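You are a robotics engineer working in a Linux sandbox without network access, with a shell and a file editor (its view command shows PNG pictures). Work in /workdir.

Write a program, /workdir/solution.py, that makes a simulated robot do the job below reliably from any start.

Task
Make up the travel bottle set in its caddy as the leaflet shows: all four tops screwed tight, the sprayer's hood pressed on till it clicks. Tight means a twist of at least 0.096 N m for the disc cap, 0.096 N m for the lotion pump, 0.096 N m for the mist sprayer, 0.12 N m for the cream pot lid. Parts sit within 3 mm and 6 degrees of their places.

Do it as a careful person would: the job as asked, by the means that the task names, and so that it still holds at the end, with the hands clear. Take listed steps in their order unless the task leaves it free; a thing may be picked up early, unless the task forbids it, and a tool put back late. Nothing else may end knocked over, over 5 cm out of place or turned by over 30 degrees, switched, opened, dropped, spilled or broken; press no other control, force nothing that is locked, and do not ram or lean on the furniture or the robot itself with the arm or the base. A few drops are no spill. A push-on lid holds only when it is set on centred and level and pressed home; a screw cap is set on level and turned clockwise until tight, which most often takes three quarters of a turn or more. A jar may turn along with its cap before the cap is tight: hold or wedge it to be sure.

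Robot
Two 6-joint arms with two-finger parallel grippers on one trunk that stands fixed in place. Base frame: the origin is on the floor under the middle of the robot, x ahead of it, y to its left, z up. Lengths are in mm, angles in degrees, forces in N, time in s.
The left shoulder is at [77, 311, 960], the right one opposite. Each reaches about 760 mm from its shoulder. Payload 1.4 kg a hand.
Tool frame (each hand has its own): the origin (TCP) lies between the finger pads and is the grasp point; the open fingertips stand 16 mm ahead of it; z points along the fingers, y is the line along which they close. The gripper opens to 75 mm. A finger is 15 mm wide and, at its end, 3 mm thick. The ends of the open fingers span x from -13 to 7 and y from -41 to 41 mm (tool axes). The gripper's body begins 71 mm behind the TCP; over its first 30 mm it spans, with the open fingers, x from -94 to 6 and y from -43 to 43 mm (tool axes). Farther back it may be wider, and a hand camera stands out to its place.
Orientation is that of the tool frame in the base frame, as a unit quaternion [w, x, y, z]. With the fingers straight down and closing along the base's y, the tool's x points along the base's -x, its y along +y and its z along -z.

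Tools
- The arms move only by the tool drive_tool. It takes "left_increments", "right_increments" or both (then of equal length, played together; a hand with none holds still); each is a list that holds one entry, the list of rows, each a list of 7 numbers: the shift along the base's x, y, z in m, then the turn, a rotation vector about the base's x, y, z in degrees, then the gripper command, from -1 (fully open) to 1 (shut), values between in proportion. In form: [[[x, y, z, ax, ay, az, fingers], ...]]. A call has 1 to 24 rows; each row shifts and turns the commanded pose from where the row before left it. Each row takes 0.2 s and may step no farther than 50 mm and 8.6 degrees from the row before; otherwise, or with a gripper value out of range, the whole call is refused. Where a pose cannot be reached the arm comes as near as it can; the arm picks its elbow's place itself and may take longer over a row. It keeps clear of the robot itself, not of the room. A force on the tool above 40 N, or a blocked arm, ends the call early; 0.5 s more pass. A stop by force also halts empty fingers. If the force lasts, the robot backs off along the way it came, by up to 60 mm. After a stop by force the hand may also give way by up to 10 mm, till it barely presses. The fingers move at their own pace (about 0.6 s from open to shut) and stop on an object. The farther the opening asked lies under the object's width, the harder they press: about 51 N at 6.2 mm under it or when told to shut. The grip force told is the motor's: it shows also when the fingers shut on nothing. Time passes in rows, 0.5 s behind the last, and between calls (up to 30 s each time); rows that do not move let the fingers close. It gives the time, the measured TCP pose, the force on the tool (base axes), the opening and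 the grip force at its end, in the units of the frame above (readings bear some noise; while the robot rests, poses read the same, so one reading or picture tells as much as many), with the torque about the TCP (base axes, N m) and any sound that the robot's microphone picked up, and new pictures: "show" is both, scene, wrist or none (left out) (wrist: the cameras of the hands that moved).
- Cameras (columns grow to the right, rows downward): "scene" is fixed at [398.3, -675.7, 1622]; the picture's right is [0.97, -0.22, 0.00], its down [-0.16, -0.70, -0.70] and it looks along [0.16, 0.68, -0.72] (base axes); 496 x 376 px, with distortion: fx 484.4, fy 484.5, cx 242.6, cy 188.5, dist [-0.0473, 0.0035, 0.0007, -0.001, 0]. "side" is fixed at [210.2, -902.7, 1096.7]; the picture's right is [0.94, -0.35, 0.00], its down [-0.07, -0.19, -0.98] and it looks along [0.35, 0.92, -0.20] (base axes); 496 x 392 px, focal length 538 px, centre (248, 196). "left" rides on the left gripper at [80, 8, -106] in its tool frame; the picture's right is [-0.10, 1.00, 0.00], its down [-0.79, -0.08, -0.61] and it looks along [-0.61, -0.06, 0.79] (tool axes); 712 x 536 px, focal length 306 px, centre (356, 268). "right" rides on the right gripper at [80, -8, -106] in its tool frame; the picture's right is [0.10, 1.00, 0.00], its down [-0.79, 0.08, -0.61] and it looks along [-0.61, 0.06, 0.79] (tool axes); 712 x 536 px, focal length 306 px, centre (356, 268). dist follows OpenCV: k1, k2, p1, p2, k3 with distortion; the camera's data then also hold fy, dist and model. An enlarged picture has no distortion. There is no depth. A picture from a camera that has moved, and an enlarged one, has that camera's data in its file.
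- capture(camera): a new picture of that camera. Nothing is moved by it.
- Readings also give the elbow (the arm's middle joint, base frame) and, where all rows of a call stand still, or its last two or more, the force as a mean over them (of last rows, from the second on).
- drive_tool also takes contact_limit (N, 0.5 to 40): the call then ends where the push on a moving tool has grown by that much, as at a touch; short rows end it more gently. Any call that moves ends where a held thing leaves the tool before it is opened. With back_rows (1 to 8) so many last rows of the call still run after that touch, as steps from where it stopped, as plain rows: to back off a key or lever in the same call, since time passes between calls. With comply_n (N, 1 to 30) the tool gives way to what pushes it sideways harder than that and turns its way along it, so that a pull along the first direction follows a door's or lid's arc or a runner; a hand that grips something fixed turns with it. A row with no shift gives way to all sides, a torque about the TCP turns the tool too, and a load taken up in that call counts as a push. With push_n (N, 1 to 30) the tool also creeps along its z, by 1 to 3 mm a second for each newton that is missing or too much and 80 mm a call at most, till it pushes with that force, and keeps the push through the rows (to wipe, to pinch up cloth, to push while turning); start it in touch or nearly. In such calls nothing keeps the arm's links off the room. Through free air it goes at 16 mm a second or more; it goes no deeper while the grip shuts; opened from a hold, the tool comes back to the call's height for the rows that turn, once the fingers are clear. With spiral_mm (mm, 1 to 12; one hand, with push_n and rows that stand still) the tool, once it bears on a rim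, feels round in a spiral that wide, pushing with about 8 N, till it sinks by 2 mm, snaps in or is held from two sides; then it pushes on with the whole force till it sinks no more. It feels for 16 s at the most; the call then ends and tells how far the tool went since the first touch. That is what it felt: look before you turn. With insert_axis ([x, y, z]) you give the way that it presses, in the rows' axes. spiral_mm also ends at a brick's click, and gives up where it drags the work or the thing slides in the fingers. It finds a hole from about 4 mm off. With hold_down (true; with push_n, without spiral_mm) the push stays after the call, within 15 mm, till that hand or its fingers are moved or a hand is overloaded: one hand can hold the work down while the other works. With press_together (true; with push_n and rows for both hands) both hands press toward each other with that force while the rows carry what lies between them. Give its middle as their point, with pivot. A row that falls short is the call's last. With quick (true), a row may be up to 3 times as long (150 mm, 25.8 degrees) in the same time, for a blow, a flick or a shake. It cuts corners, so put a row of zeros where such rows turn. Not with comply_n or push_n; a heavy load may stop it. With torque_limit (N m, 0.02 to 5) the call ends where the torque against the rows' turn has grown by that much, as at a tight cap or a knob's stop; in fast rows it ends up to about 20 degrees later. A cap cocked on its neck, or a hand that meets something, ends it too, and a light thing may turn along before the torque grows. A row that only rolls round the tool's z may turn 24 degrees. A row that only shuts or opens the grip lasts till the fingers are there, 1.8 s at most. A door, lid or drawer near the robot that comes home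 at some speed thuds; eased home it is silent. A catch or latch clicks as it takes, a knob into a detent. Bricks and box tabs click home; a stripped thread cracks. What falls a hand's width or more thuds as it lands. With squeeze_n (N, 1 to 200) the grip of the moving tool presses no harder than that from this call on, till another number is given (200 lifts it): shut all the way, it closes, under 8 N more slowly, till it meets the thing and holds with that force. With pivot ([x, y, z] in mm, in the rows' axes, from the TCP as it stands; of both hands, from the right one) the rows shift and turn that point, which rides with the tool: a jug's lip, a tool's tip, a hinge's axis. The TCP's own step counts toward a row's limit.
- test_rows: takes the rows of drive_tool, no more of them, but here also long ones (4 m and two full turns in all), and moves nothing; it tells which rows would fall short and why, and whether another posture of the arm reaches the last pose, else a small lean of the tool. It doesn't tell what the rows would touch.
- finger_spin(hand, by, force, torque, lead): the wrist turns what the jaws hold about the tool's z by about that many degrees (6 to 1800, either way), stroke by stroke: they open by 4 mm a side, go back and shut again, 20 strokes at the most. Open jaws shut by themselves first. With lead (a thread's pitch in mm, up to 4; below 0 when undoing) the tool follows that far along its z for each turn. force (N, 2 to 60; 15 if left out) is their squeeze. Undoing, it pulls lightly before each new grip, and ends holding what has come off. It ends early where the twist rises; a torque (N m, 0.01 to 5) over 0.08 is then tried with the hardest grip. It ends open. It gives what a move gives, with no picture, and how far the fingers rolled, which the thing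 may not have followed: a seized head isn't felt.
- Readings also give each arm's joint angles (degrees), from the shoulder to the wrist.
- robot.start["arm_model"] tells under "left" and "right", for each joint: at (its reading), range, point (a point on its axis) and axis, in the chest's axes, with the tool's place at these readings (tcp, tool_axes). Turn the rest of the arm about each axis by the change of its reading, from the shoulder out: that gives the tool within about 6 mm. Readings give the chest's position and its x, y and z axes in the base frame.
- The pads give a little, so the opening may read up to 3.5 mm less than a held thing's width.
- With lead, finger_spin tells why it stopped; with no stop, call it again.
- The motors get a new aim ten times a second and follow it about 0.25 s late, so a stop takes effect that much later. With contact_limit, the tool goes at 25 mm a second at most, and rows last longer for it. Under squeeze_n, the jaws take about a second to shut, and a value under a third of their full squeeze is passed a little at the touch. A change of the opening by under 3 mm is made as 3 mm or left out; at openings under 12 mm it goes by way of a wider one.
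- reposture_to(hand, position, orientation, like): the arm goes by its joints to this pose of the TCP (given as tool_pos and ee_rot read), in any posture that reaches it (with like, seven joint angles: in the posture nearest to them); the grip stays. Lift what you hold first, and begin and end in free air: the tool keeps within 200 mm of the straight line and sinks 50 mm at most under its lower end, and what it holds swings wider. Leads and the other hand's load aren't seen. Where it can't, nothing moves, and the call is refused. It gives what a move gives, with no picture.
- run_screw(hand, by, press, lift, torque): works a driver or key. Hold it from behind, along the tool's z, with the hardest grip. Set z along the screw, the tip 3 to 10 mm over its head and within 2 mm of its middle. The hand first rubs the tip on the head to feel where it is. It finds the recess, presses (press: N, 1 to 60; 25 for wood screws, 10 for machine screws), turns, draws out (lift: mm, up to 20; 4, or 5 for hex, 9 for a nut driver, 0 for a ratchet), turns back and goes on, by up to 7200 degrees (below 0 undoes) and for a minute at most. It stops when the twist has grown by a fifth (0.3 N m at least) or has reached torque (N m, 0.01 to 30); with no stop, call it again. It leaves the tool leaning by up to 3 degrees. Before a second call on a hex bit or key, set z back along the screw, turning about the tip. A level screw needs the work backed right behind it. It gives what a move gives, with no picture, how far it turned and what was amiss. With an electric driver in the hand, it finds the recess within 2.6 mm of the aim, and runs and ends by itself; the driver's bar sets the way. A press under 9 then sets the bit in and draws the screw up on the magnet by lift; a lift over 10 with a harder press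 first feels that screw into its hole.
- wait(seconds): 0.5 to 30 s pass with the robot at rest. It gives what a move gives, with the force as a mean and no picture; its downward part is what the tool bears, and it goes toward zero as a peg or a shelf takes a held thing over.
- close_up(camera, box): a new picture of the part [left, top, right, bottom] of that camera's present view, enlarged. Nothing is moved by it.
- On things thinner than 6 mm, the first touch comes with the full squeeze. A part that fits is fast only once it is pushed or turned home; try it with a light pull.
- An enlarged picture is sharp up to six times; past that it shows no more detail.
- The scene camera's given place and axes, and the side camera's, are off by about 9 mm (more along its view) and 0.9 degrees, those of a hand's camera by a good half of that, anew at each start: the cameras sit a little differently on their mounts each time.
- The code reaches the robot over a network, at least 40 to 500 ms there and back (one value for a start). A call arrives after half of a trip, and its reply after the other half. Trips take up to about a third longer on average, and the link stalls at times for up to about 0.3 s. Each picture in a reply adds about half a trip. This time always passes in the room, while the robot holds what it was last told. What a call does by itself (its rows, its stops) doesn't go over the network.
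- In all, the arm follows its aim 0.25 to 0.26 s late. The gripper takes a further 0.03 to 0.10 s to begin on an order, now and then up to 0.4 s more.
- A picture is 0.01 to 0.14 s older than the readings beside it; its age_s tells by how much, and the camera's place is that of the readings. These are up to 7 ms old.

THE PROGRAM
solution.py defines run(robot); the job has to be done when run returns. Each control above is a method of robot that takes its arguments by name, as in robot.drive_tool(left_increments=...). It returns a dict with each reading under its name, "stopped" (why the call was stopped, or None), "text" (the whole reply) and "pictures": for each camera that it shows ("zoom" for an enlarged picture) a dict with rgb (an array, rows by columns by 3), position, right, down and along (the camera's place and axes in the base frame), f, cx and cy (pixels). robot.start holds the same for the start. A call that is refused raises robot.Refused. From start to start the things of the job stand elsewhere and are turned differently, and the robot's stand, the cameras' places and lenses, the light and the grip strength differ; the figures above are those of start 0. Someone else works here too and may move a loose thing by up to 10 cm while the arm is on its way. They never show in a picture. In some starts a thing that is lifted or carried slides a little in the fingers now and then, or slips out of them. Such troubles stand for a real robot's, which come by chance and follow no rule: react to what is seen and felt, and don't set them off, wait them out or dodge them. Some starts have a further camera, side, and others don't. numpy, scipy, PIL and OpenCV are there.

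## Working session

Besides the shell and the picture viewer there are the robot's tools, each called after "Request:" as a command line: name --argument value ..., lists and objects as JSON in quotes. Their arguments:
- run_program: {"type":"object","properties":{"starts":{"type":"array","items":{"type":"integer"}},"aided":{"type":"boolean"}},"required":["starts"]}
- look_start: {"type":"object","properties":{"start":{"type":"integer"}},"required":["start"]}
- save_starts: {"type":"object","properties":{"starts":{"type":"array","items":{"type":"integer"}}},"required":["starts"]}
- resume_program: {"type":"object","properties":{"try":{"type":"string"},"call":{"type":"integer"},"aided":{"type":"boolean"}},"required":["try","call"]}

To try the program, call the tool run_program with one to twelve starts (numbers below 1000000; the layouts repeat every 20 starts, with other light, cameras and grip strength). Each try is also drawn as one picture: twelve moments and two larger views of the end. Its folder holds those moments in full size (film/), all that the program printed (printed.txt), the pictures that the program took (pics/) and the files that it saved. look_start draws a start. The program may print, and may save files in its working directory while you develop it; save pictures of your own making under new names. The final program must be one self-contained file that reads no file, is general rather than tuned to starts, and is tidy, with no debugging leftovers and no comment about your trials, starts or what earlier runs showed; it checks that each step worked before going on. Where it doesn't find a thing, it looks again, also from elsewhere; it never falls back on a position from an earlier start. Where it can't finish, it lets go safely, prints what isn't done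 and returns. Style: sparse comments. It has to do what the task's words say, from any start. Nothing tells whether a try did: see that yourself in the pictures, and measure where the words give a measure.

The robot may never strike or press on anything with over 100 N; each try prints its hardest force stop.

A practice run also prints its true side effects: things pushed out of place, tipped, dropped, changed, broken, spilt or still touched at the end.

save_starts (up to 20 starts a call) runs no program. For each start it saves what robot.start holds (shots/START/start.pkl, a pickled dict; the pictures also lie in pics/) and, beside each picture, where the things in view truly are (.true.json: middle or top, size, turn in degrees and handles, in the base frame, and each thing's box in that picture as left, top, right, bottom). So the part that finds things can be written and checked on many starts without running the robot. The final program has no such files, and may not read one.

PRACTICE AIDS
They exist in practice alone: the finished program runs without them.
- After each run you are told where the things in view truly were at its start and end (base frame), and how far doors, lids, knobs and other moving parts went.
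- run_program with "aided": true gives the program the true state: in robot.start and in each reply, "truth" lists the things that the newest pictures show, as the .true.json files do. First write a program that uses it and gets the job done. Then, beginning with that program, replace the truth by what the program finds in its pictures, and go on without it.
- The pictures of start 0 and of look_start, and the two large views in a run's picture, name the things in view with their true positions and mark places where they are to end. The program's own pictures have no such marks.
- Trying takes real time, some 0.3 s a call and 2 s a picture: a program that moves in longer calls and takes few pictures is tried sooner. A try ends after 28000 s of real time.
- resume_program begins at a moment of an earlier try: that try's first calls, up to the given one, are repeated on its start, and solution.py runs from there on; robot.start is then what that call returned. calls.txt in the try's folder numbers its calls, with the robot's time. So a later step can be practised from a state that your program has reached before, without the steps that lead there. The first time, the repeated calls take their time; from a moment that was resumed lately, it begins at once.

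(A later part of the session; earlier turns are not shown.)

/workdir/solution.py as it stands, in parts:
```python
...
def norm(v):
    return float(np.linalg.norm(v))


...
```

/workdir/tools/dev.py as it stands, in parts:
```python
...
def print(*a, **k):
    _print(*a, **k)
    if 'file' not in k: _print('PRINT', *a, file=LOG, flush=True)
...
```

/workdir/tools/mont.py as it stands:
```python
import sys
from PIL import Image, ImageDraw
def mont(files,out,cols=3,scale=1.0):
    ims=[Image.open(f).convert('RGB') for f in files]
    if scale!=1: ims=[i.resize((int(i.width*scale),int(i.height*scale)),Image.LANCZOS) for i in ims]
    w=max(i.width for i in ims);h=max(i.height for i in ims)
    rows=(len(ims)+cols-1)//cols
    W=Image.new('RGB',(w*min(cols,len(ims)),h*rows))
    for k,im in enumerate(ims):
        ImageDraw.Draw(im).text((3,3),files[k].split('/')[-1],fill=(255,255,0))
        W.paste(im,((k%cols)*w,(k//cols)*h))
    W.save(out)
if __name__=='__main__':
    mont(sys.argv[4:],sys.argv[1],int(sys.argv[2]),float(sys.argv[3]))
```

```bash
cd /workdir; cmp solution.py /tmp/sol_v14.py && cmp solution.py runs/041_start340/solution.py && echo same; python - <<'E'
import numpy as np
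D={340:[(642,117,-96),(653,212,-98),(646,149,-99),(639,86,-96),(631,19,-99)],
341:[(653,113,-93),(657,209,-92),(654,145,-95),(651,82,-93),(648,15,-95)],
342:[(651,114,-93),(655,210,-93),(653,146,-95),(649,81,-92),(647,16,-95)],
344:[(646,112,-96),(655,208,-97),(649,145,-97),(643,80,-95),(636,15,-98)],
346:[(661,115,-94),(668,211,-94),(663,147,-96),(659,84,-94),(653,18,-97)],
347:[(653,112,-92),(657,208,-91),(654,144,-94),(652,80,-92),(650,14,-94)],
348:[(650,113,-93),(655,209,-94),(652,145,-96),(648,81,-93),(644,16,-96)],
349:[(656,111,-92),(659,207,-92),(657,143,-94),(655,78,-92),(654,13,-94)]}
for s,(c,*parts) in D.items():
    a=np.radians(c[2]+90); R=np.array([[np.cos(a),-np.sin(a)],[np.sin(a),np.cos(a)]])
    e=[np.linalg.norm(np.array(p[:2])-c[:2]-R@(0,y)) for p,y in zip(parts,(96,32,-32,-98))]
    print(s,'off pocket mm',np.round(e,1),'deg',[p[2]-c[2] for p in parts],'caddy drift %.0f mm %d deg'%(np.hypot(c[0]-655,c[1]-110),c[2]+90))
E
python tools/mont.py /tmp/ends041.png 5 0.6 runs/041_start34*/film/11_*.png; grep -nE "say\(|save_state|pickle|truth|TODO|debug" solution.py; grep -n "#" solution.py | grep -v -- "-----" | cut -c1-150
```

```text
same
340 off pocket mm [1.1 0.7 0.9 0.9] deg [-2, -3, 0, -3] caddy drift 15 mm -6 deg
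341 off pocket mm [1.  0.7 1.  0.2] deg [1, -2, 0, -2] caddy drift 4 mm -3 deg
342 off pocket mm [1.  0.3 1.1 1.1] deg [0, -2, 1, -2] caddy drift 6 mm -3 deg
344 off pocket mm [1.2 1.2 0.4 0.5] deg [-1, -1, 1, -2] caddy drift 9 mm -6 deg
346 off pocket mm [0.4 0.2 1.  1.4] deg [0, -2, 0, -3] caddy drift 8 mm -4 deg
347 off pocket mm [0.7 0.1 0.1 0.4] deg [1, -2, 0, -2] caddy drift 3 mm -2 deg
348 off pocket mm [0.1 0.3 0.3 1.2] deg [-1, -3, 0, -3] caddy drift 6 mm -3 deg
349 off pocket mm [0.4 0.1 1.  1.4] deg [0, -2, 0, -2] caddy drift 1 mm -2 deg
251:# Against the board: log red/green, log blue/green, log brightness; spread of hue and of brightness.
260:WHITE = np.array([-0.04, -0.01, 4.5])  # the board's usual tones
267:HOLLOW = {'disc': 0.55, 'hood': 0.23, 'lid': 0.1}  # the shade from which on a cap's end is its open one
339:    s.ring(11.5, 25.3, facing=UP, cosine=0.2)  # seen flatly, the glossy top looks like what is behind it
517:# How far a thing may shift and turn, in the axes of what it rides on.
539:        self.axis = UP  # as it was last let go
780:        suits[1] -= 2 * np.clip(suits[0] - suits[1], 0, 1)  # things may hide the board, but no grey lies beside it
868:LOWEST = np.array([-140, -50, 36, -82, -80, -112])  # the elbow is kept well bent
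870:FRICTION = np.array([0.11, 0.42, 0.16, 0.2, 0.19, 0.17])  # degrees by which a joint trails
871:BIAS = np.array([12, 12, 12, 2, 2, 2])  # the most by which a free tool rests off its command
872:STIFFNESS = np.radians([80, 80, 80, 10, 10, 10])  # N m per degree
1257:# Where a hand looks at the board from: x, y, z, heading and tilt.
1450:    height: float  # of the pads' corner, over the thing's origin
1451:    past: float  # how far that corner reaches past the thing's axis
1462:LANDED = 2.8  # mm over its place, up to which a thing counts as down
1463:FLEX = 0.55  # mm by which the readings sink for each N that the hand bears
1552:                if abs(spot.lean) > 45:  # lying with its top toward the robot, it is easiest to stand up
1623:                arm.follow([goal])  # the thing may have come up with the hand
1708:        aims = [0, 0, 2, -2, 3.5, -3.5]  # a camera is least sure along its view, so later tries differ along it
1746:                if LANDED < height < 10:  # a top that has caught its thread would lift its flask
1853:    start: float  # the top's height on the flask when it is set on
1855:    tilt: float  # of the hand that turns it
1856:    tight: float  # N m
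1862:HOOD_SET, HOOD_HOME = 18.4, 17.4  # heights on the sprayer
1964:        facing = spot._replace(step=360)  # the thread has whole turns, so a nozzle ends up as it is set on
```

View /tmp/ends041.png

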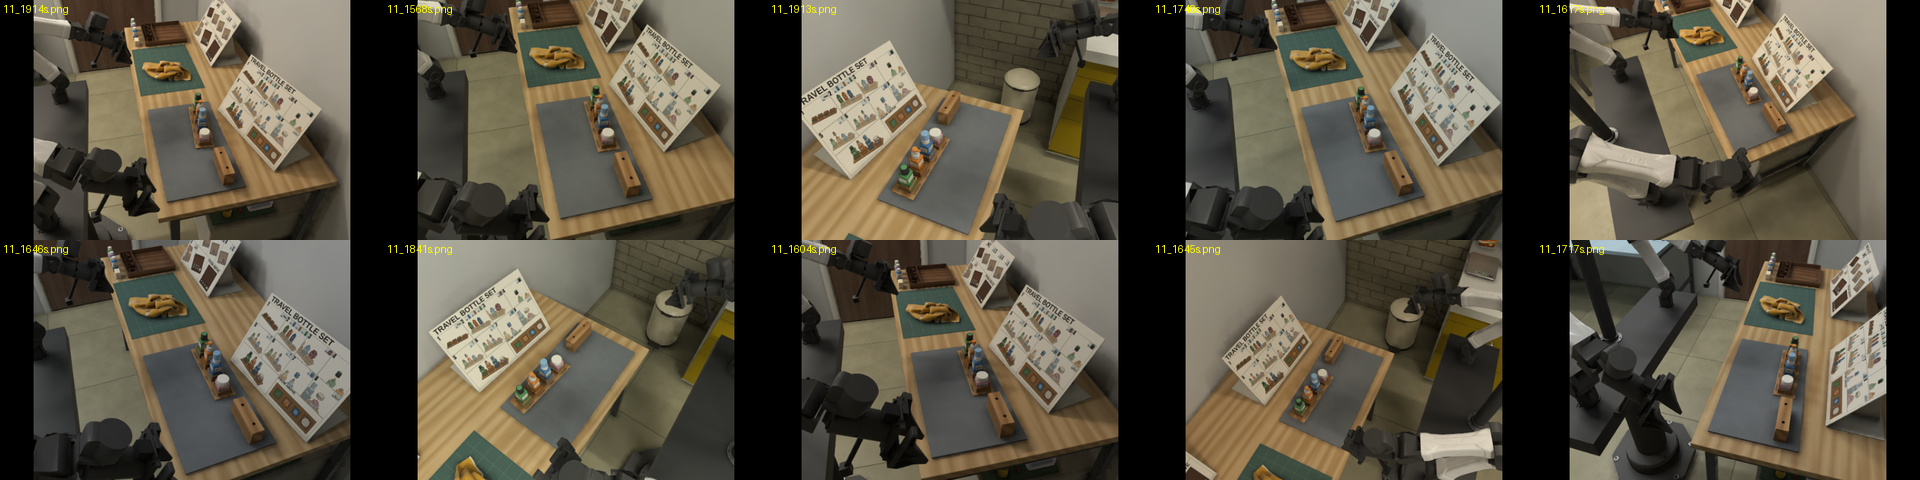

